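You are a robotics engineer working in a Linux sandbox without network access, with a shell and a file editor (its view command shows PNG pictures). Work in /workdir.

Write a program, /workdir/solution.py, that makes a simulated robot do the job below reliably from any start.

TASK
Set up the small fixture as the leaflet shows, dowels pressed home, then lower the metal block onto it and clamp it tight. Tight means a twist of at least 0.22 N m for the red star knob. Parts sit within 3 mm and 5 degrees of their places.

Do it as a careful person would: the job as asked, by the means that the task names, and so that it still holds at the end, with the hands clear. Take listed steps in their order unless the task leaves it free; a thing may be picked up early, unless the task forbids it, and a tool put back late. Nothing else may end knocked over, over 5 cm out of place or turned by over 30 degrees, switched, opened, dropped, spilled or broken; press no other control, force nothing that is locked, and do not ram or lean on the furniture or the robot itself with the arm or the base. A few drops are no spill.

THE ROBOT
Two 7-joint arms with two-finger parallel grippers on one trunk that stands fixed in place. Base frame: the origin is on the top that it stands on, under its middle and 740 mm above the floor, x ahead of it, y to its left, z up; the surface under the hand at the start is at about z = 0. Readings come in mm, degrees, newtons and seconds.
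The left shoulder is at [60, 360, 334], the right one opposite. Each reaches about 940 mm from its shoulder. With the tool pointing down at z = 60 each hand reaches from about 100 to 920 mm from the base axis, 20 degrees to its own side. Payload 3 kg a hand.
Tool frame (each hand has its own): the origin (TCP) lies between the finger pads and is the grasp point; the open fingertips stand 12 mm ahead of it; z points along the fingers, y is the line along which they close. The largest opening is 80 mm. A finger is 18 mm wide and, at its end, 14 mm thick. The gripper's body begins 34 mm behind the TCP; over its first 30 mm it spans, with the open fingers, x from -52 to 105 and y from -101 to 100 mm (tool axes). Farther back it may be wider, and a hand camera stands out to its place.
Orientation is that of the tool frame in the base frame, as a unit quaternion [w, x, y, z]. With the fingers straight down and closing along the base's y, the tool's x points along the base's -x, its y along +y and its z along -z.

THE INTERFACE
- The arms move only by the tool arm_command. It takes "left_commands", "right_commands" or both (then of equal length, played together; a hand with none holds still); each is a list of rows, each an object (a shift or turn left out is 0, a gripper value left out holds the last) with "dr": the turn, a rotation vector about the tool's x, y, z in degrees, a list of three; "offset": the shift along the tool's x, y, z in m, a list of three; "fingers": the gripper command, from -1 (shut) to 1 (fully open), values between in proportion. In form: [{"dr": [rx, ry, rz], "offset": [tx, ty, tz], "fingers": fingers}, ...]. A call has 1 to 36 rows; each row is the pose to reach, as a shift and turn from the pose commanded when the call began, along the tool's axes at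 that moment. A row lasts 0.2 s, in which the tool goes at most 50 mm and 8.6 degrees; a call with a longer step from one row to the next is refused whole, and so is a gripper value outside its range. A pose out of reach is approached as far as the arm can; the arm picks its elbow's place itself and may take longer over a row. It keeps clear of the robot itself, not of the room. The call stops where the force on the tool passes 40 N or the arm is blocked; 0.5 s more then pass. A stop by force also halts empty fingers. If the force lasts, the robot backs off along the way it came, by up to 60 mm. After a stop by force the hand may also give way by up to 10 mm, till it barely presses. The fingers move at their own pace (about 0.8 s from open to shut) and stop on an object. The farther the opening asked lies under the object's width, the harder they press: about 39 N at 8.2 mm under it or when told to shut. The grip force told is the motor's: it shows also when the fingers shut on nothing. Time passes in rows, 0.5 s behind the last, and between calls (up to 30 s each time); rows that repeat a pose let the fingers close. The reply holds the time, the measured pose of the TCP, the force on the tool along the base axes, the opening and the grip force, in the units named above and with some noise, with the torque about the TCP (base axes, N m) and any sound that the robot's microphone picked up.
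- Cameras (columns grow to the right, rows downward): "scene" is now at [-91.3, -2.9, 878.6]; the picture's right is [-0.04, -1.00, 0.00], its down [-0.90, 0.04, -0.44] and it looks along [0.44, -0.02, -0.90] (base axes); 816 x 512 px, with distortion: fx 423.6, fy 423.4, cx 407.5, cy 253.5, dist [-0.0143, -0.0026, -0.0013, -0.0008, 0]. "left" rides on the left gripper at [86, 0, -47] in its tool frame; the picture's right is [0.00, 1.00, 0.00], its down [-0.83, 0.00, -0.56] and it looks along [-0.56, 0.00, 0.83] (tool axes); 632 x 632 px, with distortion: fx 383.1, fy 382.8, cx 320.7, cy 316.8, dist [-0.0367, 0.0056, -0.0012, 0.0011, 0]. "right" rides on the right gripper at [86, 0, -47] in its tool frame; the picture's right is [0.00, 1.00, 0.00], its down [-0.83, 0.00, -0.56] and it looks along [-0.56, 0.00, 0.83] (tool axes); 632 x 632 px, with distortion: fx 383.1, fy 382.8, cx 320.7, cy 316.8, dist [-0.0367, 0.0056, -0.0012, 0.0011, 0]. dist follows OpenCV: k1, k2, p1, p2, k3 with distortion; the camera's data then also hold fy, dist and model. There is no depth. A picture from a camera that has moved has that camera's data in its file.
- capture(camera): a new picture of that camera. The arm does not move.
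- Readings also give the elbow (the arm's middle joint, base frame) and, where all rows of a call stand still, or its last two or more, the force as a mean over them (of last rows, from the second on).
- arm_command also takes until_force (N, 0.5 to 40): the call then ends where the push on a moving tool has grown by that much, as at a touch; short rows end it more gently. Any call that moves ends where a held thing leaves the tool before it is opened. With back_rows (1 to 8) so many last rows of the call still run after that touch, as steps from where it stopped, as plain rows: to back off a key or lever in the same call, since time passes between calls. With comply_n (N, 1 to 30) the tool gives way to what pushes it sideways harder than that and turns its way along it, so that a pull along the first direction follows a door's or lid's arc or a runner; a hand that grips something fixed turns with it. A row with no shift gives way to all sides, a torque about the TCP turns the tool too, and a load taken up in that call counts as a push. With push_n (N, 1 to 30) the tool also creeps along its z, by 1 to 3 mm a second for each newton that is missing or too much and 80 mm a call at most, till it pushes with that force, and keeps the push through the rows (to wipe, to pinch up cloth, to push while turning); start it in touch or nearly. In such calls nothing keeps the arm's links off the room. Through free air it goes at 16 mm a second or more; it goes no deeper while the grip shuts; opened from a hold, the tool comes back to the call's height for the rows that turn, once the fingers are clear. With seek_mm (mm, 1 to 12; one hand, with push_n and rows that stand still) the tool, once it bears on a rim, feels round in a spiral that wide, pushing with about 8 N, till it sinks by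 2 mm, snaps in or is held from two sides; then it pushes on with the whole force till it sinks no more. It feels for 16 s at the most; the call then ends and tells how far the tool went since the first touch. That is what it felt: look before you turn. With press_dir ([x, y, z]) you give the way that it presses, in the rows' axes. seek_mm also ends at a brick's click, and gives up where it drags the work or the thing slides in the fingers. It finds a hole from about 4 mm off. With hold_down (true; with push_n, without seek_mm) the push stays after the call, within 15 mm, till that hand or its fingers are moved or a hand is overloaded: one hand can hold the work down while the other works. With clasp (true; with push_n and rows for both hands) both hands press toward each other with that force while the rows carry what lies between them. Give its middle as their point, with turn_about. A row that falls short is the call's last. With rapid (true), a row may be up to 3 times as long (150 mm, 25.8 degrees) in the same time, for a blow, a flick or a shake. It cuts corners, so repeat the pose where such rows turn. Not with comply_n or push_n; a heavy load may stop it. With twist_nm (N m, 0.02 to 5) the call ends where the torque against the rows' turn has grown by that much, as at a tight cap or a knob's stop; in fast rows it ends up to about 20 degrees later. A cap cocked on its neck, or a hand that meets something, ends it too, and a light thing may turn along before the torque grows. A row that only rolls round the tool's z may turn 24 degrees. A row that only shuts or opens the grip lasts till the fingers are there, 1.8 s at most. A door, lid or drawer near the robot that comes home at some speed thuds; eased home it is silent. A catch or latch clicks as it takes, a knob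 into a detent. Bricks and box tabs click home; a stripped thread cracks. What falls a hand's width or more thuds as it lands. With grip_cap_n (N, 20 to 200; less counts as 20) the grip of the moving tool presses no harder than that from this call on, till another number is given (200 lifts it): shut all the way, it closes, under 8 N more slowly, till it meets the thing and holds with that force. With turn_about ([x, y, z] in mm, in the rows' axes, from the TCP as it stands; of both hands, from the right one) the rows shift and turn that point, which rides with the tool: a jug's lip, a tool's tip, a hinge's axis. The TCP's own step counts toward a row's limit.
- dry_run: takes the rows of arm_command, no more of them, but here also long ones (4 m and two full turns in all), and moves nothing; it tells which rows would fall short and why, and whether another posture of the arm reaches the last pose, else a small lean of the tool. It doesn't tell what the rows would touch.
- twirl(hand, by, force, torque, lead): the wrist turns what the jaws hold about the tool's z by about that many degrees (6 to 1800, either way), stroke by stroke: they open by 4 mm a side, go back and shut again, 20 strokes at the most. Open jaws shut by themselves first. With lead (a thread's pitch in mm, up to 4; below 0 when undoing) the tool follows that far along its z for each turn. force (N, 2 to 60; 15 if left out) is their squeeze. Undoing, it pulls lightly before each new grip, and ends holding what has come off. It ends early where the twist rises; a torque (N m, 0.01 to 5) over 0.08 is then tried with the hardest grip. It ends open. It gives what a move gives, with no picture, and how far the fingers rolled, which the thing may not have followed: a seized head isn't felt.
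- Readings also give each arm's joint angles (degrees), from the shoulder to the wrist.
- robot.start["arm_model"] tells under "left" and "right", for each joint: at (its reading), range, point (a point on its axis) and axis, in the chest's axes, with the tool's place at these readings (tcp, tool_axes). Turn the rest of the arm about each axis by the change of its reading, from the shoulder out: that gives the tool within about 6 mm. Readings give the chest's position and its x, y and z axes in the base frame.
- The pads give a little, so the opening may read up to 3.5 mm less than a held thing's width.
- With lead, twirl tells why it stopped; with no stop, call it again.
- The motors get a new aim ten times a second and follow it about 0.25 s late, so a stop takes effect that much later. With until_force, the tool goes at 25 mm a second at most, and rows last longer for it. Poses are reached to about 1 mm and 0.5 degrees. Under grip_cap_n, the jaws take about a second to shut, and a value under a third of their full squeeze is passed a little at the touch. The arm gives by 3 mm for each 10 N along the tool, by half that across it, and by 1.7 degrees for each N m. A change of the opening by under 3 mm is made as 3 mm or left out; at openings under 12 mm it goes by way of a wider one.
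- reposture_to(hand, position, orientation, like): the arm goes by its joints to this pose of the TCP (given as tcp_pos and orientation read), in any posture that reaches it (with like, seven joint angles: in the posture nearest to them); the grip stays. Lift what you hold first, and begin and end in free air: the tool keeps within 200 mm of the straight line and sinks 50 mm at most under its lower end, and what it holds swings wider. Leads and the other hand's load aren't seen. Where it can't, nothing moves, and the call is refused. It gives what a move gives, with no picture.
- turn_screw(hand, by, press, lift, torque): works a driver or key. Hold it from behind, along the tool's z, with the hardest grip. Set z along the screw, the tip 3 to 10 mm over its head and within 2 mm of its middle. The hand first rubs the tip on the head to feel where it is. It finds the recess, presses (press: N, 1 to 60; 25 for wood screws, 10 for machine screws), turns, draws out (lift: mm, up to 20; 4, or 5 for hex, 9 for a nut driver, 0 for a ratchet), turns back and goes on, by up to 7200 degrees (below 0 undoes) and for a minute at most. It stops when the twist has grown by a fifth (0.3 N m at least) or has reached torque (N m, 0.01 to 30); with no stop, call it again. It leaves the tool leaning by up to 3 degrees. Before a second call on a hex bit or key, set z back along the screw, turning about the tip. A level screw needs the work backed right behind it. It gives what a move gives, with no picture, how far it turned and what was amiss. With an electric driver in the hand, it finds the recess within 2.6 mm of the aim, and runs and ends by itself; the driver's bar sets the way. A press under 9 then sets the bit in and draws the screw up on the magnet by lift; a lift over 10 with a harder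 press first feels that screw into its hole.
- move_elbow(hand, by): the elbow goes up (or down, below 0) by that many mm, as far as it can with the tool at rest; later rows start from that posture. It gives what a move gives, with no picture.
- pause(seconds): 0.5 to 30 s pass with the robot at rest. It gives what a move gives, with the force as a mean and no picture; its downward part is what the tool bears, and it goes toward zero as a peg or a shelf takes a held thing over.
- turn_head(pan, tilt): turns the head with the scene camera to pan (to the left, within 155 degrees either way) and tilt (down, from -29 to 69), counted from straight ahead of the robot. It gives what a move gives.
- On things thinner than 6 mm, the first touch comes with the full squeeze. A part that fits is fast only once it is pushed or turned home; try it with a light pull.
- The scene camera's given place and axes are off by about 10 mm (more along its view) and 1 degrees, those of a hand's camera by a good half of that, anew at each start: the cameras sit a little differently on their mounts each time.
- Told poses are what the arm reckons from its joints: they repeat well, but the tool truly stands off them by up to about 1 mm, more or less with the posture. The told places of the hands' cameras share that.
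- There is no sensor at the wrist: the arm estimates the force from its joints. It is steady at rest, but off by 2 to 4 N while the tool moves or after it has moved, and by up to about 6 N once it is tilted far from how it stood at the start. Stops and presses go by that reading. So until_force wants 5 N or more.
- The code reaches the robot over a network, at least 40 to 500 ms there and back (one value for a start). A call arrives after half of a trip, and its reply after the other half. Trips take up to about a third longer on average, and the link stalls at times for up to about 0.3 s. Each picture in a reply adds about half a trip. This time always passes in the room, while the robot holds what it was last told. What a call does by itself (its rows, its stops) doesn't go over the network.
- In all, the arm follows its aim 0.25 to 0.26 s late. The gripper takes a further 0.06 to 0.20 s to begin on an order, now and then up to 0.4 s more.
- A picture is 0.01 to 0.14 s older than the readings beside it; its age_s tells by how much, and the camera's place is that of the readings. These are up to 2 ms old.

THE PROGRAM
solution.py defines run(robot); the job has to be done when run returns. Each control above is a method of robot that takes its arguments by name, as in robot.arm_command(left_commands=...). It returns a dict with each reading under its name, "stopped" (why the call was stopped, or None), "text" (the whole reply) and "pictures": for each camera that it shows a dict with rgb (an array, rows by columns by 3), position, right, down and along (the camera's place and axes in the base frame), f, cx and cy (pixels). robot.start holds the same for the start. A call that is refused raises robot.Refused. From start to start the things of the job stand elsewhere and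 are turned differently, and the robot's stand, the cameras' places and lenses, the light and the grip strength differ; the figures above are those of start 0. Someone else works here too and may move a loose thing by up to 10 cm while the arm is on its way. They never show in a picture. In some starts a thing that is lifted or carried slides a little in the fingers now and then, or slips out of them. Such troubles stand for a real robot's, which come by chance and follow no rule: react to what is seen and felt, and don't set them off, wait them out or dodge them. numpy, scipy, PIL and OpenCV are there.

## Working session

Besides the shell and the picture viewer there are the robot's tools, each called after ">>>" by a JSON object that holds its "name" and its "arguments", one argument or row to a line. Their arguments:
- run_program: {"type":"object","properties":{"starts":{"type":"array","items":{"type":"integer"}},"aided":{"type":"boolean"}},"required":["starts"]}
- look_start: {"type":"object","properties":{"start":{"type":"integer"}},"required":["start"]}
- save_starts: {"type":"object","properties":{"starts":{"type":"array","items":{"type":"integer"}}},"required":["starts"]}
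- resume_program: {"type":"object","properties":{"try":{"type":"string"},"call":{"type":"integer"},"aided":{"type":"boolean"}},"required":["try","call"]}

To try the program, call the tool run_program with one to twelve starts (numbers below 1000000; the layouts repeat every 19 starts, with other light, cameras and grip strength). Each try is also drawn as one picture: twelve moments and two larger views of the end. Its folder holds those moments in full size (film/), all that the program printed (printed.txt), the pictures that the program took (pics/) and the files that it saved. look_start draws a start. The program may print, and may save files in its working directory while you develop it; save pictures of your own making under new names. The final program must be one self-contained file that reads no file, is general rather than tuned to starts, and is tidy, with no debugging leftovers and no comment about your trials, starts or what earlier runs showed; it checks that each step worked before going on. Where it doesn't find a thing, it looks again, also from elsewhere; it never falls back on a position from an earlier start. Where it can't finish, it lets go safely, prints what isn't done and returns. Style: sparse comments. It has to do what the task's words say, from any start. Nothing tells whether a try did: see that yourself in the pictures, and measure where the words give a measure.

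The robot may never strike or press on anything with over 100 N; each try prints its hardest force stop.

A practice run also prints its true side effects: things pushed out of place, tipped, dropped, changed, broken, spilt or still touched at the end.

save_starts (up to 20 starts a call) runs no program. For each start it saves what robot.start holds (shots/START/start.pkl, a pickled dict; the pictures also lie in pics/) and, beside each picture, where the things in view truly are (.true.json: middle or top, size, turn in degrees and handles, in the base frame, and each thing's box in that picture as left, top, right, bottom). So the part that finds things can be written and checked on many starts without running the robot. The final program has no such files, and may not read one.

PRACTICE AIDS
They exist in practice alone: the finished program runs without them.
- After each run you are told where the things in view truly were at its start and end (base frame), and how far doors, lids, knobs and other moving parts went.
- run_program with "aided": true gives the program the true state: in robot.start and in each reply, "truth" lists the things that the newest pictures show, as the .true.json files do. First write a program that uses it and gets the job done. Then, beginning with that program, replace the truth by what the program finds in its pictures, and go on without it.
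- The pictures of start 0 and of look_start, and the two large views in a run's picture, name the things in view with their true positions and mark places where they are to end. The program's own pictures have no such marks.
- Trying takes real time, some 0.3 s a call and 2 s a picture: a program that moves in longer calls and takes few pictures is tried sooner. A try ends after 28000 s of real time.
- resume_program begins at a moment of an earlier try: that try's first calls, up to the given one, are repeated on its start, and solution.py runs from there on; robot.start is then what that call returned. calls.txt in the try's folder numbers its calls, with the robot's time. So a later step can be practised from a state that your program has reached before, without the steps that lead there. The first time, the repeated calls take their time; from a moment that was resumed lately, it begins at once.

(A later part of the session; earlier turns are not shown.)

```bash
cd /workdir && cat src/3_*.py src/4_*.py
```

```text
# ---------------------------------------------------------------- finding things

WORK_AREA = (-20, 720, -660, 620)
# The face that a thing turns upward: its middle's x, its height, its size in x and y, and the search's cell.
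FACES = {"fixture": (31.5, 10, 153, 196, 4), "leaflet": (14, 8, 28, 420, 4), "block": (0, 58, 53, 101, 3),
         "holder": (0, 15, 46, 111, 3), "plate": (0, 18, 56, 158, 3), "strap": (0, 12, 98, 24, 2.5),
         "knob": (0, 20, 34, 34, 2), "thick": (0, 9, 26, 15, 2), "thin": (0, 7, 26, 11, 2)}
RIVALS = {"block": "holder", "holder": "block"}
THIN_GIRTH = 11.6


def around(T, radius):
    return T[0, 3] - radius, T[0, 3] + radius, T[1, 3] - radius, T[1, 3] + radius


def refit(view, name, T, boxes=(), slack=4):
    """Fits a thing that lies on the table and is known to about `slack` mm."""
    reach = np.clip(slack * view.focal[0] / norm(T[:3, 3] - view.eye), 2, 14)
    spread = [2 * slack, 2 * slack, 0.2, 0.05, 0.05, 0.01 if name == "knob" else 8 if name in DOWELS else 3]
    return fit([view], alone(name), T, spread, boxes, np.geomspace(reach, 1.5, 5))


def refit_along(view, name, T, boxes):
    """Fits a thing whose long sides are surer than its ends."""
    best = T, fits = refit(view, name, T, boxes)
    if fits < 0.75 and name in ("plate", "block", "strap"):
        long = np.eye(3)[SHAPES[name].half.argmax()]
        best = max((refit(view, name, T @ pose(long * by), boxes) for by in (-27, -18, -9, 9, 18, 27)),
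                   key=lambda pair: pair[1])
    return best if best[1] > fits + 0.15 else (T, fits)


class Finder:
    """Looks for things that lie on the mat in one view."""

    def __init__(self, view):
        self.view, self.boxes = view, []
        red, green, blue = np.moveaxis(np.log(view.image + 6), 2, 0)
        self.green, self.greenness = green, green - (red + blue) / 2
        # Colours are measured against the mat's, which takes out the camera's cast.
        mat = self.greenness > np.percentile(self.greenness, 97) - 0.13
        redder, less_blue, greener = (cue - np.median(cue[mat]) for cue in (red - green, green - blue, self.greenness))
        self.red = ramp(redder, 0.57, 0.87)
        self.yellow = ramp(less_blue, 0.3, 0.5) * ramp(redder, 0.2, 0.3)
        self.foreign = np.maximum(ramp(-greener, 0.05, 0.15), np.maximum(self.red, self.yellow))
        self.free = np.ones_like(self.foreign)
        self.explain(view.cover)

    def explain(self, boxes):
        """Takes what is known out of the search."""
        self.boxes += boxes
        for B, half in boxes:
            points = apply(B, corners(half + 1.5))
            if ((points - self.view.eye) @ self.view.pose[:3, 2]).min() > 5:
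                cv2.fillConvexPoly(self.free, cv2.convexHull(self.view.project(points).round().astype(np.int32)), 0)

    def cue(self, name):
        return np.maximum(self.red, self.yellow) if name == "knob" else self.foreign

    def read(self, cue, T, points):
        return self.view.sample(self.view.project(apply(T, np.array(points, ndmin=3))), cue)

    def is_bare(self, point):
        return self.read(self.foreign, pose(point), circle(0, 0, 0, 8)[:, :3]).mean() < 0.15

    def mat_end(self):
        """How far ahead the mat reaches."""
        x, y = np.mgrid[450:830:3, -600:601:10]
        covered = self.read(self.foreign, np.eye(4), np.dstack([x, y, 0 * x])).mean(1)
        return x[(covered > 0.88).argmax(), 0]

    def candidates(self, name, area):
        """Places where the thing's upper face stands out from the mat, best first, with their scores."""
        middle, height, length, width, cell = FACES[name]
        radius = np.hypot(length, width) / 2
        n = int(radius / cell) + 5
        x, y = np.mgrid[area[0] - n * cell:area[1] + n * cell:cell, area[2] - n * cell:area[3] + n * cell:cell]
        uv, uv_floor = (self.view.project(np.dstack([x, y, np.full(x.shape, z)])) for z in (height, 0))
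        free = self.view.sample(uv, self.free) * self.view.contains(uv, 1)
        cue = self.view.sample(uv, self.cue(name))
        inner = (cue - 0.5) * free
        outer = (cue * self.view.sample(uv_floor, self.foreign) - 0.5) * free
        u, v = np.mgrid[-n:n + 1, -n:n + 1] * cell
        best, yaws = np.zeros(x.shape), np.zeros(x.shape)
        step = min(15, np.degrees(2.5 * cell / radius))
        for yaw in {"leaflet": np.arange(-40, 40, step), "knob": [0]}.get(name, np.arange(0, 180, step)):
            c, s = np.cos(np.radians(yaw)), np.sin(np.radians(yaw))
            along, across = u * c + v * s, v * c - u * s
            out = np.maximum(np.abs(along) - length / 2, np.abs(across) - width / 2)
            face = ramp(out, cell / 2, -cell / 2) * (out > -12)
            rim = ramp(out, 0.5, 0.5 + cell) * (out < 4 * cell) * (along < length / 2 if name == "leaflet" else 1)
            score = (cv2.filter2D(inner, -1, face / face.sum(), borderType=cv2.BORDER_CONSTANT)
                     - cv2.filter2D(outer, -1, rim / rim.sum(), borderType=cv2.BORDER_CONSTANT))
            yaws[score > best] = yaw
            best = np.maximum(best, score)
        x, y, best, yaws = (a[n:-n, n:-n] for a in (x, y, best, yaws))
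        found = []
        while len(found) < 3 and best.max() > 0.58:
            k = np.unravel_index(best.argmax(), best.shape)
            found.append((best[k], x[k], y[k], yaws[k]))
            best[np.hypot(x - x[k], y - y[k]) < radius + 3] = 0
        return [(score, lying(name, x, y, yaw + turn) @ pose((-middle, 0, 0)))
                for score, x, y, yaw in found for turn in ((0, 180) if name in ("fixture", "plate", "strap") else (0,))]

    def graded(self, name, area):
        """Fitted poses for a thing, best first, with grades from 0 to 2."""
        found, label = [], np.linspace((-34, -30, 10), (-34, 30, 10), 12)
        for score, T in self.candidates(name, area):
            if name != "fixture" or self.read(self.yellow, T, label).mean() > 0.15:
                T, fits = refit_along(self.view, name, T, self.boxes)
                found.append((T, score + fits))
        return sorted(found, key=lambda pair: -pair[1])

    def find(self, name, area=WORK_AREA):
        """The pose of a thing, or None. Either dowel passes for the other."""
        for T, grade in self.graded(name, area):
            rivals = self.graded(RIVALS[name], around(T, 45)) if name in RIVALS else []
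            if grade > max([1.1] + [other for _, other in rivals]):
                return T
        return None

    def girth(self, T):
        """How wide the band is in which a dowel does not mirror the mat; zero unless the mat shows on both sides."""
        along, across = np.mgrid[-7:7.1, -13:13.1:0.5]
        points = np.dstack([0 * along, across, along])
        profile, foreign = (self.read(cue, raised(T, 1), points).mean(0) for cue in (self.greenness, self.foreign))
        band = np.maximum(np.median(np.r_[profile[:5], profile[-5:]]) - profile, 1e-6)
        return band.sum() / 2 / np.sort(band)[-5:].mean() * (foreign[[0, -1]].max() < 0.35)

    def facing_front(self, T):
        """The block's pose, turned so that the face with the small holes looks along -x."""
        side = np.sign(apply(inv(T), self.view.eye)[0])
        disc = circle(0, 0, 0, 1)[:, [2, 0, 1]]
        middles = np.array([(28 * side, y, z) for z, y, _ in FRONT_HOLES])
        inside, outside = (np.median(self.read(self.green, T, middles[:, None] + disc * r), 1) for r in (1.5, 6.5))
        has_holes = np.median(outside - inside) > 0.25
        return T if has_holes == (side < 0) else T @ pose(yaw=180)

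    def on_lobe(self, T):
        """The knob's pose, turned so that a lobe points along x."""
        ring = circle(0, 0, 9, 17, 60)[:, :3]
        wave = self.read(self.red, T, ring)[0] @ np.exp(5j * np.arctan2(ring[:, 1], ring[:, 0]))
        return T @ pose(yaw=np.degrees(np.angle(wave)) / 5)


def changes(before, after, known, boxes):
    """Where two pictures from one place differ, outside the known boxes: points on table or boxes, and sizes."""
    change = np.log(after.image + 10) - np.log(before.image + 10)
    change = cv2.GaussianBlur(norm(change - np.median(change, (0, 1)), axis=2), (0, 0), 0.8)
    finder = Finder(after)
    finder.explain([(B, half + 8) for B, half in known])
    mask = (change * finder.free > max(0.17, 7 * np.median(change))).astype(np.uint8)
    _, _, stats, middles = cv2.connectedComponentsWithStats(cv2.morphologyEx(mask, cv2.MORPH_CLOSE, np.ones((5, 5))))
    for area, middle in zip(stats[1:, cv2.CC_STAT_AREA], middles[1:]):
        ray = after.pose[:3, :3] @ np.r_[(middle - after.centre) / after.focal, 1]
        points = after.eye + ray * (np.arange(10, 160, 4)[:, None] - after.eye[2]) / ray[2]
        point = points[hidden(after.eye, points, boxes, 0).argmin()]
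        if area > 5 and WORK_AREA[0] < point[0] < WORK_AREA[1] and WORK_AREA[2] < point[1] < WORK_AREA[3]:
            yield point, np.sqrt(area) * norm(point - after.eye) / after.focal[0]


def attitudes(name, leaning):
    """Turns of a part that differ in outline: flat on one of its sides, or leaning."""
    if name in ROUND:
        tilts = (20, 45, 70) if leaning else (0, 90)
        tilts, spins = (tilts, [0]) if name in DOWELS else ([*tilts, *(180 - t for t in tilts if t < 90)], (0, 24, 48))
        return [pose(yaw=yaw, pitch=tilt) @ pose(yaw=spin)
                for tilt in tilts for yaw in range(0, 360 if tilt % 180 else 1, 15) for spin in spins]
    long = FACE_FRAMES["+z"] if name == "strap" else pose(yaw=90)
    leans = itertools.product(range(0, 91, 10), range(0, 180, 20)) if leaning else ((0, 0), (0, 90), (90, 0))
    return [pose(yaw=yaw, pitch=pitch, roll=roll) @ long for pitch, roll in leans
            for yaw in np.arange(0, 360 if pitch % 90 else 180, 8 / max(0.7, np.cos(np.radians(pitch))))]


class Hunt:
    """Looks for a fallen part in any attitude, in several views of one place."""

    CELL, CELLS = 4, (100, 100, 60)

    def __init__(self, views, name, centre, things):
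        self.views, self.name, self.boxes, self.shape = views, name, boxes_of(things), SHAPES[whole(name)]
        self.origin = np.r_[centre[:2] - self.CELL * self.CELLS[0] / 2, 0]
        self.fields = [self.edge_field(view) for view in views]
        grid = self.origin + self.CELL * np.indices(self.CELLS).reshape(3, -1).T
        radius = 18 + 0.5 * self.shape.half.max()
        self.columns = grid[(grid[:, 2] == 0) & (norm(grid[:, :2] - centre[:2], axis=1) < radius)]
        self.possible = np.ones(len(grid), bool)
        for view in views:
            finder, uv = Finder(view), view.project(grid)
            cue = view.sample(uv.reshape(self.CELLS[0], -1, 2), cv2.dilate(finder.cue(name), np.ones((9, 9))))
            empty = self.possible & view.contains(uv) & (cue.ravel() < 0.4)
            self.possible[empty] = hidden(view.eye, grid[empty], [*self.boxes, *view.cover], 3)
        self.possible = self.possible.reshape(self.CELLS)
        base = boxes_of({"fixture": things["fixture"]})[:1]
        self.floors = [self.floor(self.boxes), self.floor(base), np.zeros(self.CELLS[:2])]

    def cells(self, points):
        indices = np.clip(np.round((points - self.origin) / self.CELL), 0, np.array(self.CELLS) - 1)
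        return tuple(np.moveaxis(indices.astype(int), -1, 0))

    def floor(self, boxes):
        """The height of what stands in each cell."""
        points, heights = skin(boxes, self.CELL - 1), np.zeros(self.CELLS[:2])
        np.maximum.at(heights, self.cells(points)[:2], points[:, 2])
        return heights

    @staticmethod
    def edge_field(view):
        """The edges' doubled directions, spread over some pixels."""
        gradient = cv2.Sobel(view.image, -1, 1, 0) / 8 + 1j * cv2.Sobel(view.image, -1, 0, 1) / 8
        field = (gradient ** 2).sum(2) / ((np.abs(gradient) ** 2).sum(2) + 20)
        return cv2.GaussianBlur(np.dstack([field.real, field.imag]).astype(np.float32), (0, 0), 2.5)

    def places(self, R):
        """Where the part could rest, turned so, without showing against the bare mat."""
        hull = apply(R, self.shape.hull)
        core = hull[::len(hull) // 20] * (1 - 3 / norm(hull, axis=1).max())
        body = apply(R, skin(solid(self.shape.half - 3), 9)) if len(hull) == 24 else core
        under = self.cells(self.columns[:, None] + body)[:2]
        heights = [(floor[under] - body[:, 2]).max(1) + body[:, 2].min() - hull[:, 2].min() for floor in self.floors]
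        found = np.unique(np.vstack([self.columns + Z * z[:, None] for z in heights]), axis=0)
        return found[self.possible[self.cells(found[:, None] + core)].mean(1) > (0.85 if self.name == "knob" else 0.5)]

    def best_place(self, R):
        places = self.places(R)
        if not len(places):
            return 0, R
        scores, middle = np.zeros(len(places)), shifted(R, np.median(places, 0))
        for view, field in zip(self.views, self.fields):
            edges = own_edges(view, self.shape, middle)
            edges = edges[::len(edges) // 40 + 1]
            if not len(edges):
                continue
            along = view.project(apply(middle, edges[:, :3] + edges[:, 3:])) - view.project(apply(middle, edges[:, :3]))
            angle = 2 * np.arctan2(along[:, 0], -along[:, 1])
            uv = view.project(places[:, None] + apply(R, edges[:, :3]))
            agreement = (view.sample(uv, field) * np.c_[np.cos(angle), np.sin(angle)]).sum(2)
            scores += (agreement * view.contains(uv)).mean(1)
        return scores.max(), shifted(R, places[scores.argmax()])

    def fitted(self, T, level=False, reaches=(9, 6, 4, 2.5, 1.5)):
        """A pose moved onto the edges, the share of them that fit, and by how many those outnumber the others."""
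        members, free = alone(whole(self.name)), 0.03 if level else 8
        T, share = fit(self.views, members, T, [8, 8, free, free, free, 8], self.boxes, reaches)
        T = raised(T, max(0, -apply(T, self.shape.hull)[:, 2].min()))
        seen = sum(len(visible_edges(view, members, T, self.boxes)) for view in self.views)
        unseen = sum(len(own_edges(view, self.shape, T)) for view in self.views) - seen
        return T, (share * seen + 0.3 * unseen) / max(1, seen + unseen), (share - 0.35) * seen

    def is_propped(self, T):
        return distance(apply(T, self.shape.points), self.boxes) < 4

    def can_rest(self, T):
        """Only the knob leans without a support."""
        flat = np.abs(T[2, :3]).max() > 0.99 or self.name in DOWELS and abs(T[2, 2]) < 0.15
        return flat or self.name == "knob" or self.is_propped(T)

    def laid_flat(self, T):
        side = np.abs(T[2, :3]).argmax()
        turn = np.degrees(np.cross(T[:3, side] * np.sign(T[2, side]), Z))
        return twist((*T[:2, 3], self.shape.half[side], *turn)) @ shifted(T, -T[:3, 3])

    def best(self, seeds, leaning):
        ranked = sorted((self.best_place(R) for R in attitudes(self.name, leaning)), key=lambda pair: -pair[0])
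        found = [self.fitted(T) for T in seeds]
        found += [self.fitted(T, self.name in DOWELS and not leaning) for score, T in ranked[:30] if score > 0]
        found = [one for one in found if one[1] > 0.7 or self.can_rest(one[0])]
        best = max(found, key=lambda one: one[1], default=(None, 0))
        if best[1] and self.name not in ROUND:
            flat = self.fitted(self.laid_flat(best[0]), True)
            level = flat[1] > best[1] - 0.15 and not self.is_propped(best[0])
            T = flat[0] if level else best[0]
            turns = itertools.product((0, 180), range(0, 360, 90 if self.name == "block" else 180))
            best = max((self.fitted(T @ pose(yaw=yaw, pitch=pitch), level, (3, 2, 1.5)) for yaw, pitch in turns),
                       key=lambda one: one[2])
        return best[:2]

    def find(self, seeds):
        """The part's likeliest pose, and the share of its edges that fit."""
        flat = self.best(seeds, False)
        leaning = self.best([], True) if flat[1] < 0.72 else flat
        return leaning if leaning[1] > flat[1] + 0.07 else flat
# ---------------------------------------------------------------- arms

CAMERA = pose((86, 0, -47), pitch=-34.2) @ pose(yaw=90)
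ROBOT_BOXES = ([post(0, 0, 50, 0, 92), box(-100, 84, -28, 28, 88, 112), box(-50, 18, -18, 18, 112, 400)]
               + [b for y in (360, -360) for b in (box(-100, 80, y - 98, y + 98, 0, 20), post(60, y, 68, 0, 110),
                                                   post(60, y, 58, 110, 240), post(60, y, 90, 240, 420))])


class Chain:
    """The joints of one arm, for many postures at once."""

    def __init__(self, model, chest):
        self.points = np.array(model["point"]) + chest
        self.axes = np.array(model["axis"]) / norm(model["axis"], axis=1)[:, None]
        # The forearm bulges along the sixth axis, so that joint's point is put there.
        self.points[5] += 55 * self.axes[5]
        self.at = np.array(model["at"])
        self.low, self.high = np.array(model["range"]).T
        self.tip = pose(np.array(model["tcp"]) + chest)
        self.tip[:3, :3] = Rotation.from_matrix(np.array(model["tool_axes"]).T).as_matrix()
        self.shoulder = self.points[1]
        self.hand = np.sign(self.axes[0, 2])

    def forward(self, q):
        """The tool's poses, and the joints' points and axes."""
        R, t = np.tile(np.eye(3), (len(q), 1, 1)), np.zeros((len(q), 3))
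        points, axes = [], []
        for j in range(7):
            points.append(R @ self.points[j] + t)
            axes.append(R @ self.axes[j])
            R = R @ Rotation.from_rotvec(np.outer(q[:, j] - self.at[j], self.axes[j]), degrees=True).as_matrix()
            t = points[-1] - R @ self.points[j]
        poses = np.tile(np.eye(4), (len(q), 1, 1))
        poses[:, :3, :3], poses[:, :3, 3] = R, t
        return poses @ self.tip, np.stack(points, 1), np.stack(axes, 1)

    def polar(self, T, wrist=None):
        """A tool pose around the shoulder: radius, bearing, and the heading as far as the wrist is or can be wound."""
        x, y = T[:2, 3] - self.shoulder[:2]
        bearing = np.degrees(np.arctan2(y, x))
        middle = bearing - self.hand * ((self.low[6] + self.high[6]) / 2 if wrist is None else wrist)
        return np.array([np.hypot(x, y), bearing, middle + wrap(heading(T) - middle)])

    def solve(self, poses):
        """Plain elbow-up postures for the poses, and their play: how far from a joint's end or a straight joint."""
        poses = np.array(poses)
        _, bearing, yaw = np.array([self.polar(T) for T in poses]).T
        q = np.tile([0.0, 10, 0, 120, 0, 60, 0], (len(poses), 1))
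        q[:, 0], q[:, 6] = self.hand * bearing, self.hand * (bearing - yaw)
        # The robot swings its elbow out when it reaches inward.
        swing = 40 * ramp(q[:, 0], -25, 15)
        for _ in range(30):
            reached, points, axes = self.forward(q)
            turn = Rotation.from_matrix(poses[:, :3, :3] @ reached[:, :3, :3].transpose(0, 2, 1)).as_rotvec()
            error = np.c_[(poses - reached)[:, :3, 3] / 300, turn]
            J = np.concatenate([np.cross(axes, reached[:, None, :3, 3] - points) / 300, axes], 2).transpose(0, 2, 1)
            ease = np.radians(0.3 * (np.clip(q, self.low + 25, self.high - 25) - q))
            ease[:, 2] += np.radians(0.15 * (swing - q[:, 2]))
            pull = np.linalg.solve(J @ J.transpose(0, 2, 1) + 2e-4 * np.eye(6), error[..., None] - J @ ease[..., None])
            step = np.degrees((J.transpose(0, 2, 1) @ pull)[..., 0] + ease)
            q = np.clip(q + step / np.maximum(1, np.abs(step).max(1, keepdims=True) / 20), self.low, self.high)
        play = np.c_[q - self.low, self.high - q, np.maximum(q[:, 5] - 5, 3), q[:, 3] - 38].min(1)
        return q, np.where(norm(error, axis=1) < 0.01, play, -1), points

    def sweep(self, a, b, wrist, blend):
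        """Poses on the straight way from a to b, bent where it comes too near to the robot's own posts.

        The lean of a fades out, and that of b comes in, over the share `blend` of the way.
        """
        start, end = self.polar(a, wrist), self.polar(b)
        spin, length = end[2] - start[2], norm(b[:3, 3] - a[:3, 3])
        leans = [untwist(inv(tool(T[:3, 3], heading(T))) @ T) for T in (a, b)]
        own, path = self.shoulder[:2], []
        steps = max(length / 30, abs(spin) / 12, norm(leans[1] - leans[0]) / 8, 15 * (1 - blend))
        for t in np.linspace(0, 1, int(steps) + 2):
            lean = leans[0] * ramp(t, blend, 0) + leans[1] * ramp(t, 1 - blend, 1)
            T = tool(a[:3, 3] + (b - a)[:3, 3] * t, start[2] + spin * t) @ twist(lean)
            bends = [(own, min(430, start[0] + (end[0] - start[0]) * t))]
            bends += [(centre, min(radius, norm(a[:2, 3] - centre) + 2 * length * t,
                                   norm(b[:2, 3] - centre) + 2 * length * (1 - t)))
                      for centre, radius in ((own, 330), (own * (1, -1), 330), (np.zeros(2), 230))]
            for centre, radius in bends:
                T[:2, 3] += (T[:2, 3] - centre) * max(0, radius / norm(T[:2, 3] - centre) - 1)
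            path.append(T)
        return path


class Arm:
    """One arm: its latest readings, its camera's mount, and what it holds."""

    def __init__(self, robot, side):
        self.robot, self.side = robot, side
        self.chain = Chain(robot.start["arm_model"][side], np.array(robot.start["chest position"]))
        self.outward = np.sign(self.chain.shoulder[1])
        self.home = tool(apply(pose((*self.chain.shoulder[:2], 400), 35 * self.outward), (450, 0, 0)), 0)
        self.mount, self.fixture = np.eye(4), None
        self.held, self.grip, self.gripped = None, None, 0
        self.tried = []
        self.read(robot.start)

    def read(self, reply):
        w, x, y, z = reply[self.side + "_orientation"]
        self.pose = pose(reply[self.side + "_tcp_pos"])
        self.pose[:3, :3] = Rotation.from_quat([x, y, z, w]).as_matrix()
        self.force = np.array(reply[self.side + "_contact_force"])
        self.moment = np.array(reply[self.side + "_moment"])
        self.opening = reply[self.side + "_gripper_width"]
        self.joints = np.array(reply[self.side + "_joint angles"])
        self.stopped = reply["stopped"]

    def rows(self, poses):
        rows, turn = [], np.zeros(3)
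        for T in poses:
            v = untwist(inv(self.pose) @ T)
            long_way = v[3:] * (1 - 360 / (norm(v[3:]) + 1e-9))
            turn = long_way if norm(v[3:]) > 1 and norm(long_way - turn) < norm(v[3:] - turn) else v[3:]
            rows.append({"offset": (v[:3] / 1000).tolist(), "dr": turn.tolist()})
        return rows

    def command(self, rows, **options):
        self.read(self.robot.arm_command(**{self.side + "_commands": rows}, **options))

    def follow(self, path, step=30, turn=7.5, settle=1, **options):
        """Runs through the poses in rows of at most `step` mm. Tells whether nothing stopped it."""
        poses, last = [], self.pose
        for T in path:
            v = untwist(inv(last) @ T)
            n = int(max(norm(v[:3]) / step, norm(v[3:]) / turn)) + 1
            poses += [last @ twist(v * k / n) for k in range(1, n + 1)]
            last = T
        poses += poses[-1:] * settle
        while poses:
            count = 1
            while count < min(36, len(poses)) and norm(untwist(inv(self.pose) @ poses[count])[3:]) < 150:
                count += 1
            self.command(self.rows(poses[:count]), **options)
            gap = untwist(inv(self.pose) @ poses[count - 1])
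            if self.stopped or norm(gap[:3]) > 12 or norm(gap[3:]) > 5:
                return False
            poses = poses[count:]
        return True

    def can_follow(self, *paths):
        """Asks the robot whether it can run through the paths, one after the other."""
        each = 36 // len(paths)
        poses = [path[round(k)] for path in paths for k in np.linspace(len(path) - 1, 0, min(each, len(path)))[::-1]]
        try:
            return "fall short" not in self.robot.dry_run(**{self.side + "_commands": self.rows(poses)})["text"]
        except self.robot.Refused:
            return False

    def holds(self):
        return bool(self.held) and self.opening > self.gripped - 4

    def load(self):
        return placed(self.grip, SHAPES[self.held].boxes) if self.held else []

    def set_opening(self, opening):
        if abs(opening - self.opening) > 1:
            self.command([{"fingers": float(np.clip(opening / 40 - 1, -1, 1))}] * 2)

    def cover(self):
        return placed(self.pose, PALM[:1] + finger_boxes(self.opening))

    def joint_points(self):
        return self.chain.forward(self.joints[None])[1][0]

    def body(self):
        """Rough boxes around the arm's links."""
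        joints = [*self.joint_points()[[1, 3, 4]], self.pose[:3, 3]]
        return [post(x, y, 65, z - 65, z + 65) for a, b in zip(joints, joints[1:]) for x, y, z in np.linspace(a, b, 6)]

    def view(self):
        return View(self.robot.capture(camera=self.side)["pictures"][self.side], self.mount, self.cover())

    def raise_elbow(self):
        """Raises an elbow that has swung far aside."""
        if self.chain.solve([self.pose])[2][0, 3, 2] - self.joint_points()[3, 2] > 40:
            with contextlib.suppress(self.robot.Refused):
                self.read(self.robot.move_elbow(hand=self.side, by=400))

    def off_plain(self, goal):
        return self.chain.solve([goal])[0][0] - self.joints

    def postures_to(self, goal, step):
        """The joints' way to the plain posture at the goal, with the TCP kept near the straight line."""
        off = self.off_plain(goal)
        t = np.linspace(0, 1, int(np.abs(off).max() / 20) + 2)[1:, None]
        q, line = self.joints + off * t, self.pose[:3, 3] + (goal - self.pose)[:3, 3] * t ** 0.5
        for _ in range(5 if np.abs(off[:3]).max() < 70 else 0):
            reached, points, axes = self.chain.forward(q)
            J = np.cross(axes, reached[:, None, :3, 3] - points)[:, :4]
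            pull = np.linalg.solve(J.transpose(0, 2, 1) @ J + 3e4 * np.eye(3), (line - reached[:, :3, 3])[..., None])
            q[:, :4] += np.degrees(J @ pull)[..., 0]
        q = np.clip([self.joints, *q], self.chain.low, self.chain.high)
        return np.vstack([np.linspace(a, b, int(np.abs(b - a).max() / step) + 2)[1:] for a, b in zip(q, q[1:])])

    def unwind(self, goal):
        """Goes by the joints, in small steps, to the plain posture at the goal. Tells whether it could."""
        postures = self.postures_to(goal, 30)
        for q, T in zip(postures, [*self.chain.forward(postures)[0][:-1], goal]):
            x, y, z, w = Rotation.from_matrix(T[:3, :3]).as_quat().tolist()
            try:
                self.read(self.robot.reposture_to(hand=self.side, position=T[:3, 3].tolist(),
                                                  orientation=[w, x, y, z], like=q.tolist()))
            except self.robot.Refused:
                return False
            if self.stopped:
                raise Trouble(f"the {self.side} arm was stopped on its way")
        return True
```

```bash
cd /workdir && cat src/5_*.py; sed -n 1,260p src/6_*.py
```

```text
# ---------------------------------------------------------------- planning

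WIDTHS = {"plate": 56, "block": 56, "strap": 24, "knob": 38, "thin": 12, "thick": 16}
HAND_CORNERS = np.vstack([apply(B, corners(half)) for B, half in PALM])
ROBOT_POINTS = skin(ROBOT_BOXES, 20)
JAW_SLACK = 16
DOWEL_START = 7.5
FLAT = pose(pitch=-90)
ROUGH_PITCHES = (-45, -35, -27, -22, -12, 0, 20, 35, 45, 50)
BODIES = {name: SHAPES[whole(name)].hull for name in WIDTHS}
BODIES["knob"] = np.vstack([BODIES["knob"], turned((-11.5, 8.5))])


def tip_depth(pitch):
    """How far the pads' lowest corner lies under the TCP."""
    return 12 * np.cos(np.radians(pitch)) + 9 * abs(np.sin(np.radians(pitch)))


def grasps(name, rough=False):
    """Tool poses in the frame of a part with which it can be fitted: pose, width and cost."""
    floor, width = 1.5 - SHAPES[name].half[0 if name in DOWELS else 2], WIDTHS[name]
    if name in ("plate", "block"):
        # Held near its end, the heavy block may swing down.
        offsets = (0, 12, 18, 24, 30, 38) if name == "plate" or rough else (0, 12, 18, 24, 30)
        for side, pitch, off in itertools.product((1, -1), (0, 15, 30, 40), offsets):
            z = floor + tip_depth(pitch) if name == "plate" else 17
            yield tool((0, -side * off, z), -90 * side, pitch), width, off / 8 + pitch / 40
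    elif name == "strap":
        for yaw, pitch, x in itertools.product((0, 180), (0, 20, -12), (0, -10, -20)):
            cost = abs(x) / 15 + abs(pitch) / 15 + (yaw == 0) / 2
            yield tool((x, 0, floor + tip_depth(pitch)), yaw, pitch), width, cost
    elif name == "knob":
        yield tool((0, 0, 4), 0), width, 0
    else:
        # A leaning hand leaves the dowel's -z end free and can stand it upright.
        for pitch in (45, 35, -22):
            at = (tip_depth(90 - abs(pitch)) + DOWEL_START - 12.5, 0, floor + tip_depth(pitch))
            yield FLAT @ tool(at, 180 * (pitch < 0), pitch), width, abs(pitch - 45) / 60


def rough_grasps(name):
    """Tool poses with which a part can be moved about on the table."""
    if name in DOWELS:
        for yaw, skew, pitch in itertools.product((0, 90), (0, 15, -15, 25, -25), (0, 12, 25, 45, 60, -22)):
            at = (0, 0, 1.5 - SHAPES[name].half[0] + tip_depth(pitch))
            width = 28 if yaw else WIDTHS[name] + 8 * bool(skew)
            yield FLAT @ tool(at, yaw + skew, pitch), width, yaw / 45 + (skew / 20) ** 2 + max(pitch / 40, -pitch / 12)
    elif name == "knob":
        for pitch in (0, 20, 35, 50, -20):
            yield tool((0, 0, 6), 0, pitch), WIDTHS[name], max(pitch / 30, -pitch / 12)
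    else:
        yield from grasps(name, True)
    if name == "strap":
        for yaw, pitch, x in itertools.product((0, 180), (0, 20, 40, 55), (0, -20, 20, -34, 34)):
            yield tool((x, 0, tip_depth(pitch) - 4.5), yaw, pitch), WIDTHS[name], abs(x) / 15 + pitch / 15
        for yaw, skew, pitch, x in itertools.product((0, 180), (25, -25, 40, -40), (0, 20, 40), (0, -18, 18)):
            width, cost = round(WIDTHS[name] + 0.6 * abs(skew)), abs(x) / 15 + pitch / 15 + abs(skew) / 10
            yield tool((x, 0, tip_depth(pitch) - 4.5), yaw + skew, pitch), width, cost


def squared(name, grasp):
    """A grasp as it is once the closing jaws have turned the strap square to them."""
    skew = wrap(heading(grasp), 180) if name == "strap" and abs(grasp[2, 1]) < 0.5 else 0
    return moved(grasp, grasp[:2, 3], -skew)


def hand_fits(T, opening, points):
    """Whether the hand at T stays off the table, and its fingers off the points."""
    fingers = placed(T, finger_boxes(opening) + finger_boxes(opening + JAW_SLACK))
    lowest = min(apply(B, corners(half))[:, 2].min() for B, half in fingers)
    return apply(T, HAND_CORNERS)[:, 2].min() > 4 and lowest > 1 and distance(points, fingers) > 1


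def any_grasps(name, T, points):
    """Tool poses in the frame of a part that lies anyhow, among the points: pose, width and cost."""
    half, up = SHAPES[name].half, T[2, :3]
    if name in ROUND:
        axes = [np.cross(Z, up)] if abs(up[2]) < 0.95 else [pose(yaw=yaw)[:3, 0] for yaw in range(0, 180, 30)]
    else:
        axes = [axis for axis in (X, Y, Z) if half @ axis < 32 and abs(up @ axis) < 0.75]
    pad = np.array(list(itertools.product(range(-8, 9, 2), [0], range(-7, 12, 2))))
    # The pads touch a round part only near its axis.
    low, high, full = ((-4, -4, -4 if name == "knob" else -10), (4, 4, 10), 0.35) if name in ROUND else (-half, half, 1)
    for y, pitch in itertools.product([axis * side / norm(axis) for axis in axes for side in (1, -1)], ROUGH_PITCHES):
        width, first = 2 * (half[0] if name in ROUND else half @ np.abs(y)), Z if abs(y[2]) < 0.5 else X
        down, grasp, found = y * (up @ y) - up, np.eye(4), []
        grasp[:3, :3] = np.array([np.cross(y, down / norm(down)), y, down / norm(down)]).T @ pose(pitch=pitch)[:3, :3]
        ways = first, np.cross(y, first)
        steps = [np.outer(np.linspace(-1, 1, 13) * (np.abs(way) @ half + 3), way) for way in ways]
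        for at in (steps[0][:, None] + steps[1]).reshape(-1, 3):
            touch = apply(shifted(grasp, at), pad)
            overlap = ((touch > low) & (touch < high)).all(1).mean() / full
            if overlap > (0.55 if name in ROUND else 0.35):
                found.append((norm(at) / 15 + 4 * (1 - overlap), shifted(grasp, at)))
        for cost, G in sorted(found, key=lambda pair: pair[0]):
            if distance(SHAPES[name].points, placed(G, PALM)) > 3 and hand_fits(T @ G, width, points):
                yield G, width, cost + abs(pitch) / 40


def turnings(name, T, points):
    """Grasps of a fallen part, each with an attitude in which it can then be set down; the most helpful first."""
    half, found = SHAPES[name].half, {}
    for grasp, width, cost in any_grasps(name, T, points):
        y = grasp[:3, 1]
        first = Z if abs(y[2]) < 0.5 else X
        ups = first, -first, np.cross(y, first), np.cross(first, y)
        for up, short in itertools.product(ups, (0, 7, -7, 14, -14)):
            tipping = np.degrees(np.arctan2(np.abs(np.cross(y, up)) @ half, np.abs(up) @ half))
            key, rest = (*grasp[:3, :3].round(2).flat, *up.round(2)), np.eye(4)
            rest[:3, :3] = pose(pitch=short)[:3, :3] @ np.array([np.cross(y, up), y, up])
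            rest[2, 3] = -apply(rest, BODIES[name])[:, 2].min()
            tilt = angle_between((rest @ grasp)[:3, 2], -Z)
            total = cost + 20 * turns_left(name, up) + abs(short) / 4 + tilt / 40
            if (abs(short) < tipping / 2 and tilt < 60 and total < found.get(key, [np.inf])[0]
                    and hand_fits(rest @ grasp, width, [])):
                found[key] = total, grasp, width, rest
    return [option[1:] for option in sorted(found.values(), key=lambda option: option[0])]


def presses(name, T):
    """Poses of the shut hand on top of a part."""
    half, top = SHAPES[name].half, apply(T, BODIES[name])[:, 2].max()
    spots = [T[:3, 3] + T[:3, half.argmax()] * half.max() * share for share in (0, 0.3, -0.3, 0.6, -0.6)]
    return [tool((*spot[:2], top + tip_depth(pitch)), heading(T) + yaw, pitch) @ pose(side * Y)
            for spot in spots for pitch in (0, 15, 35, 55) for yaw in range(0, 360, 30) for side in (0, 8, -8)]


def alike(name, T):
    """The poses in which a lying part looks the same."""
    turns = {"knob": range(0, 360, 36), "thin": (0, 180), "thick": (0, 180)}.get(name, (0,))
    return [moved(T, T[:2, 3], turn) for turn in (turns if lies_level(name, T) else (0,))]


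def moved(T, to, turn=0):
    return pose((*to, 0), turn) @ pose((*-T[:2, 3], 0)) @ T


def seats(name):
    """The poses in the fixture in which a part may be let go."""
    if name in DOWELS:
        return [pose((*SEATS[name][:2, 3], PALLET_TOP + 14 - DOWEL_START), yaw) for yaw in range(0, 360, 15)]
    if name == "knob":
        return [SEATS[name] @ pose(yaw=yaw) for yaw in range(0, 360, 30)]
    return [SEATS[name]]


def looking(target, yaw, pitch, span):
    """The tool pose that aims the hand's camera at a point."""
    camera = tool((0, 0, 0), yaw, pitch) @ CAMERA
    return tool(target - camera[:3, 2] * span - camera[:3, 3], yaw, pitch)


def near(points, centre, radius):
    return points[norm(points - centre, axis=1) < radius]


def links(joints):
    """Points along the forearm and wrist."""
    return np.vstack([np.linspace(joints[3], joints[4], 8), np.linspace(joints[3], joints[5], 8)[5:], joints[6]])


class Room:
    """What stands around one arm, as boxes and as points."""

    def __init__(self, arm, things, extra, mat_end):
        self.arm, self.chain = arm, arm.chain
        # A wall may stand right behind the mat.
        self.back = max(mat_end - 28, (things["leaflet"] @ LEAFLET_BOARD)[0, 3] + 110 if "leaflet" in things else 620)
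        self.boxes = boxes_of(things)
        self.goods = np.vstack([apply(T, SHAPES[name].points) for name, T in things.items()] + [skin(extra, 20)])
        self.points = np.vstack([self.goods, ROBOT_POINTS])

    def gap(self, T, opening, load=(), trust=0):
        """The least distance from a hand with its load to anything; the table does not count for the fingers."""
        boxes = placed(T, [*PALM, *load]) + placed(raised(T, 7), finger_boxes(opening))
        outline = apply(T, np.vstack([HAND_CORNERS, *(apply(B, corners(half)) for B, half in load)]))
        middle = apply(T, (0, 0, -90))
        goods, robot = (distance(near(points, middle, 240), boxes) for points in (self.goods, ROBOT_POINTS))
        return min(goods, robot + trust, outline[:, 2].min(), self.back - outline[:, 0].max(), 60)

    def arm_is_clear(self, joints, radius=66):
        points = links(joints)
        return min(points[:, 2].min(), distance(points, self.boxes), self.back - points[:, 0].max()) > radius

    def strain(self, poses, opening, lifts=(0, 30, 60), least=4, swing=False):
        """A cost for each pose with its way up: high where it is tight or hard to reach, infinite if impossible."""
        costs, places = np.full(len(poses), np.inf), np.array(poses)[:, :3, 3]
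        _, play, joints = self.chain.solve([raised(T, lift) for lift in (lifts[0], lifts[-1]) for T in poses])
        play = play.reshape(2, -1).min(0)
        own, other = (norm(places[:, :2] - self.chain.shoulder[:2] * (1, side), axis=1) for side in (1, -1))
        # By swinging its elbow, the arm gets nearer to its foot than in a plain posture.
        play = np.maximum(play, 3 * (swing & (own < 330) & (places[:, 2] < 100)))
        crossing = np.maximum(0, np.abs(places[:, 1] - self.chain.shoulder[1]) - 480) / 60 + 6 * ramp(other, 310, 220)
        for k in np.flatnonzero(play > 2):
            if self.arm_is_clear(joints[k]) and self.gap(poses[k], opening) >= least:
                gap = min(self.gap(raised(poses[k], lift), opening) for lift in lifts)
                if gap >= least:
                    costs[k] = 4 * least / gap + 25 / min(play[k], 40) + crossing[k]
        for T in self.arm.tried:
            costs += 1.5 * (np.abs((poses - T) * (60, 60, 60, 1)).max((1, 2)) < 10)
        return costs

    def route(self, a, b, opening, load=()):
        """A way from a to b that rises no higher than it must. A load stays low where it can."""
        # A hand that would pass through a straight wrist turns upright instead.
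        wrist = self.arm.joints[6] if a is self.arm.pose else None
        sweeps = (self.chain.sweep(a, b, wrist, blend) for blend in (1, 0.3))
        path = max(sweeps, key=lambda path: np.minimum(self.chain.solve(path)[0][:, 5], 12).mean())
        margins = [min(20, self.gap(raised(T, 300), opening, load, 16)) for T in path]
        heights = np.array([T[2, 3] for T in path])
        if load:
            heights[1:-1] = heights.min()
        for _ in range(22):
            heights = np.minimum(np.maximum.accumulate(heights), np.maximum.accumulate(heights[::-1])[::-1])
            path = [raised(T, z - T[2, 3]) for T, z in zip(path, heights)]
            _, play, joints = self.chain.solve(path)
            tight = [T[2, 3] < 440 and (self.gap(T, opening, load, 16) < margins[k]
                                        or play[k] > 0 and not self.arm_is_clear(joints[k]))
                     for k, T in enumerate(path)]
            if not any(tight):
                break
            heights += 20 * np.array(tight)
        return [raised(T, heights[max(0, k - 1):k + 2].max() - T[2, 3]) for k, T in enumerate(path)] + [b]

    def routes(self, goal, opening, load=()):
        """The direct way from where the arm is, then ways round, then ways that begin with a level step aside."""
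        start = self.arm.pose
        yield self.route(start, goal, opening, load)
        asides = [shifted(start, pose(yaw=yaw)[:3, 0] * 100 + 30 * Z) for yaw in (0, 45, -45, 90, -90)]
        for via in [*asides, tool((380, 60 * self.arm.outward, 320), 0), self.arm.home]:
            if self.gap(via, opening, load) > 15 and self.chain.solve([via])[1][0] > 5:
                yield self.route(start, via, opening, load) + self.route(via, goal, opening, load)
        least = min(15, self.gap(start, opening, load, 16) - 2)
        for length, yaw in itertools.product((70, 140), (0, 45, -45, 90, -90)):
            level = [shifted(start, pose(yaw=yaw)[:3, 0] * length * t) for t in np.linspace(0.2, 1, 5)]
            if all(self.gap(T, opening, load, 16) > least for T in level):
                yield level + self.route(level[-1], goal, opening, load)

    def escapes(self, opening, load=()):
        """Poses that the arm can reach by its joints, in a plain posture, without touching anything."""
        start = self.arm.pose
        least = min(15, self.gap(start, opening, load, 16) - 2)
        upright = tool(start[:3, 3], heading(start))
        for goal in [raised(T, lift) for lift in (0, 60, 130, 200) for T in (start, upright)] + [self.arm.home]:
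            poses, joints, _ = self.chain.forward(self.arm.postures_to(goal, 4))
            if (self.chain.solve([goal])[1][0] > 5 and all(self.arm_is_clear(points, 60) for points in joints)
                    and all(self.gap(T, opening, load, 16) > least for T in poses)):
                yield goal
# ---------------------------------------------------------------- the job

STEPS = {"plate": "laying the plate on its pins", "thin": "pressing the thin dowel home",
         "thick": "pressing the thick dowel home", "block": "lowering the block", "strap": "laying the strap on",
         "knob": "tightening the knob"}
# How far over its seat a part first meets the fixture, how far over it it may be let go, and the push to get it there.
ENTRIES = {"plate": (PIN_TOP - POST_TOP, 3, 10), "thin": (DOWEL_START, 4, 8), "thick": (DOWEL_START, 4, 8),
           "block": (14, 3, 13), "strap": (STUD_TOP - BLOCK_TOP, 3, 10), "knob": (STUD_TOP - STRAP_TOP, 12, 10)}
TWIST = 0.22
FIXTURE_VIEWS = ((0, 30, 280), (45, 15, 280), (-90, 0, 260), (-135, 15, 280), (-45, 10, 260), (-180, 30, 280))
SEARCH_SPOTS = ((330, -330), (330, 330), (200, 0), (520, -430), (520, 430), (450, 0), (250, -520), (250, 520))


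class Workplace:
    """Knows where things are, and moves the arms among them."""

    def __init__(self, robot):
        self.robot = robot
        self.arms = [Arm(robot, side) for side in ("left", "right")]
        self.things = {}
        self.members = alone("fixture")
        self.scene_shift = np.zeros(3)
        self.overview, self.mat_end = None, 700
        self.fallen, self.lost_at = set(), {}

    def known(self, arm, *without):
        """The poses of all things, the fixture's as this arm reckons it."""
        fixture = self.things.get("fixture") if arm.fixture is None else arm.fixture
        poses = {**self.things, **{name: fixture @ seat for name, seat in self.members.items() if fixture is not None}}
        return {name: T for name, T in poses.items() if name not in (*without, arm.held)}

    def room(self, arm, *without):
        other, = (other for other in self.arms if other is not arm)
        return Room(arm, self.known(arm, *without), placed(other.home, PALM), self.mat_end)

    def free_way(self, arm, goal):
        return next(filter(arm.can_follow, self.room(arm).routes(goal, arm.opening, arm.load())), None)

    def move(self, arm, goal):
        """Goes to a pose. An arm that is wound up so that it finds no way first takes a plain posture."""
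        arm.raise_elbow()
        path = self.free_way(arm, goal)
        if path is None and any(map(arm.unwind, self.room(arm).escapes(arm.opening, arm.load()))):
            path = self.free_way(arm, goal)
        if path is None:
            raise Trouble(f"the {arm.side} arm finds no way")
        if not arm.follow(path, settle=2):
            raise Trouble(f"the {arm.side} arm was stopped on its way: {arm.stopped}")

    def park(self, arm):
        if norm(arm.pose[:3, 3] - arm.home[:3, 3]) > 10:
            try:
                self.move(arm, arm.home)
            except Trouble:
                arm.follow([raised(arm.pose, max(0, 380 - arm.pose[2, 3]))], until_force=15)
                self.move(arm, arm.home)
            arm.raise_elbow()
            if np.abs(arm.off_plain(arm.home)).max() > 15:
                arm.unwind(arm.home)

    def make_way(self, arm):
        for other in self.arms:
            if other is not arm:
                self.park(other)

    def travel(self, arm, goal):
        self.make_way(arm)
        self.move(arm, goal)

    def go_to_best(self, poses, opening, least, arms=None, without=(), costs=0):
        """Takes the arm that suits best to the easiest of the poses."""
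        options = []
        for arm in arms or self.arms:
            strain = self.room(arm, *without).strain(poses, opening, (0, 30), least) + costs
            options += [(cost, arm, T) for cost, T in zip(strain, poses) if np.isfinite(cost)]
        for _, arm, T in sorted(options, key=lambda option: option[0])[:40]:
            self.make_way(arm)
            if not arm.can_follow(self.room(arm).route(arm.pose, T, opening)):
                self.park(arm)
                if not arm.can_follow(self.room(arm).route(arm.pose, T, opening)):
                    continue
            arm.set_opening(opening)
            self.travel(arm, T)
            return arm
        raise Trouble("no hand can get there")

    def look_at(self, target, marks=(), pitches=(30, 15, 45, 0), yaws=range(0, 360, 30), span=210, arms=None,
                without=()):
        """A hand's picture of a point, from a side where nothing hides the marks."""
        poses = [looking(target, yaw, pitch, span) for pitch in pitches for yaw in yaws]
        boxes = boxes_of(self.known(self.arms[0], *without))
        marks = np.vstack([target, *marks])
        costs = [20 * hidden((T @ CAMERA)[:3, 3], marks, boxes, 2).mean() + k // len(yaws) / 2
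                 for k, T in enumerate(poses)]
        arm = self.go_to_best(poses, 80, 15, arms, costs=np.array(costs))
        return arm, arm.view()

    def notice(self, view, again):
        """Searches a view for the loose things: where they were, if `again`, and everywhere if they have gone."""
        finder = Finder(view)
        if "fixture" in self.things:
            finder.explain(boxes_of({name: self.things["fixture"] @ seat for name, seat in self.members.items()}))
        loose = [name for name in FACES if name not in self.things or again and name not in self.members]
        loose = [name for name in loose if name == "fixture" or name not in self.members]
        for name in [name for name in loose if name in self.things]:
            T = finder.find(name, around(self.things[name], 22))
            if T is not None:
                loose.remove(name)
                finder.explain(boxes_of({name: T}))
        if not again:
            finder.explain(boxes_of(self.things))
        missed = []
        for name in loose:
            gone = name not in self.things or name in self.fallen or finder.is_bare(self.things[name][:3, 3])
            T = finder.find(name) if gone else None
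            if T is None:
                missed.append(name)
            else:
                self.things[name] = T
                finder.explain(boxes_of({name: T}))
        return missed

    def scene(self):
        view = View(self.robot.capture(camera="scene")["pictures"]["scene"])
        view.pose = shifted(view.pose, self.scene_shift)
        return view

    def survey(self):
        for arm in self.arms:
            self.park(arm)
        view = self.scene()
        missed, self.mat_end = self.notice(view, True), Finder(view).mat_end()
        self.overview = view, dict(self.things), [B for arm in self.arms for B in arm.body()]
        return missed

    def look_over(self, spot):
        """Looks down on the mat around a spot with a hand's camera, for the things that are missing."""
        with contextlib.suppress(Trouble):
            self.notice(self.look_at((*spot, 0), span=380)[1], False)

    def shows_near(self, name, spot):
        self.things.pop(name, None)
        self.look_over(spot)
        return name in self.things

    def search(self, name):
        if not any(self.shows_near(name, spot) for spot in SEARCH_SPOTS):
            raise Trouble(f"the {name} is nowhere to be seen")

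    def calibrate(self, arm):
        """Finds the fixture as this arm reckons it, and how the arm's camera sits."""
        views, guess = [], self.things["fixture"]
        boxes = boxes_of(self.known(arm, "fixture"))
        for yaw, pitch, span in FIXTURE_VIEWS:
            try:
                _, view = self.look_at(apply(guess, (31, 0, 10)), (), (pitch,), [heading(guess) + yaw * arm.outward],
                                       span, [arm], ["fixture"])
            except Trouble:
                continue
            for depth in (0, 12, -12, 24, -24):
                view.pose = view.told @ pose((0, 0, depth))
                T = Finder(view).find("fixture", around(guess @ pose((31, 0, 0)), 60))
                if T is not None:
                    T, fits = fit([view], alone("fixture"), T, [20, 20, 20, 1, 1, 3], boxes, (14, 8, 5, 3, 2))
                    if fits > 0.7:
                        views.append((view, T))
                        break
            if len(views) == 4:
                break
        if len(views) < 3:
            raise Trouble("the fixture is not seen well")
        fixture, mount, misfit = calibrate(views, lying("fixture", *views[0][1][:2, 3], heading(views[0][1])), boxes)
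        if misfit > 0.6:
            raise Trouble("the pictures of the fixture disagree")
        arm.fixture, arm.mount = fixture, mount
        shift = np.r_[fixture[:2, 3] - guess[:2, 3], 0]
        self.scene_shift += shift
        self.things = {**{name: shifted(T, shift) for name, T in self.things.items()}, "fixture": fixture}

    def refresh(self, arm, view, *without):
        """Corrects the poses of the loose things that a hand's picture shows."""
        for name, T in self.known(arm, *self.members, *without).items():
            if norm(T[:3, 3] - view.eye) < (600 if name == "leaflet" else 380):
                T, fits = refit(view, name, T, boxes_of(self.known(arm, name)), 7)
                if fits > 0.65:
                    self.things[name] = T

    def inspect(self, name):
        """Finds a part with a hand's camera, with the way round that it lies."""
        self.survey()
        widest = THIN_GIRTH
        for attempt in range(5):
            if name not in self.things:
                self.search(name)
            T = self.things[name]
            marks = apply(T, corners(SHAPES[name].half))
            if name == "block":
                yaws = [heading(T) + side + turn for side in (0, 180) for turn in (0, 20, -20, 35, -35)]
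                arm, view = self.look_at(T[:3, 3], marks, (0, -12, 8, -24), yaws, 230, without=[name])
            else:
                arm, view = self.look_at(T[:3, 3], marks, without=[name])
            finder = Finder(view)
            finder.explain(boxes_of({member: arm.fixture @ seat for member, seat in self.members.items()}))
            found = finder.find(name, around(T, 25))
            if found is None:
                finder.explain(boxes_of(self.known(arm, name, *self.members)))
                found = finder.find(name, around(T, 130))
                if found is not None and norm((found - T)[:3, 3]) > 25:
                    self.things[name] = found
                    continue
            if found is None:
                if name in self.survey() or attempt:
                    self.search(name)
                continue
            if name == "thin" and finder.girth(found) > widest:
                widest = finder.girth(found)
                self.swap_dowels(found)
                continue
            self.things[name] = {"block": finder.facing_front, "knob": finder.on_lobe}.get(name, np.array)(found)
            self.refresh(arm, view, name)
            return
        raise Trouble(f"the {name} is not seen well")

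    def swap_dowels(self, T):
        """Notes that the dowel at T, which passed for the thin one, is the thick one."""
        poses = {"thick": T, "thin": self.things.get("thick")}
        del self.things["thin"]
        self.things.update({name: lying(name, *P[:2, 3], heading(P)) for name, P in poses.items() if P is not None})

    def hunt(self, name, spot, seeds):
        """Looks at a spot from three sides for a part in any attitude. Gives a pose and the share that fits."""
        half, views = SHAPES[name].half, []
        self.things[name] = pose(spot + (0, 0, half.max() - 10)) @ FACE_FRAMES["+" + "xyz"[half.argmax()]]
        for side in (0, 120, 240):
            with contextlib.suppress(Trouble):
                arm, view = self.look_at(spot + (0, 0, 8), (), (0, 15, -12, 30), range(side - 40, side + 41, 20),
                                         200 + 1.3 * half.max(), without=[name])
                view.pose = shifted(view.pose, (self.things["fixture"] - arm.fixture)[:3, 3])
                views.append(view)
        del self.things[name]
        things = {**self.things, **{member: self.things["fixture"] @ seat for member, seat in self.members.items()}}
        seeds = [T for T in seeds if norm(T[:2, 3] - spot[:2]) < 60]
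        return Hunt(views, name, spot, things).find(seeds) if len(views) > 1 else (None, 0)

    def likely_spots(self, name):
        """Where a fallen part may be: where it shows on the mat, where the scene has changed, and on the fixture."""
        before, stood, arms = self.overview
        last = self.things.get(name)
        if name not in self.survey():
            yield self.things[name][:3, 3]
        after, stand, arms_now = self.overview
        known = [B for other, T in (*stood.items(), *stand.items()) if other != "fixture" for B in boxes_of({other: T})]
        fixture, size = self.things["fixture"], 2.7 * np.sqrt(np.sort(SHAPES[name].half)[1:].prod())
        if last is not None and (last[2, 3] > 45 or name not in self.lost_at):
            yield last[:3, 3]
        if name in self.lost_at and self.shows_near(name, self.lost_at[name]):
            yield self.things[name][:3, 3]
        found = changes(before, after, known + arms + arms_now, boxes_of(self.known(self.arms[0], name)))
        found = sorted(found, key=lambda pair: abs(np.log(pair[1] / size)) + norm(pair[0] - fixture[:3, 3]) / 300)
        yield from (spot for spot, _ in found[:3])
```

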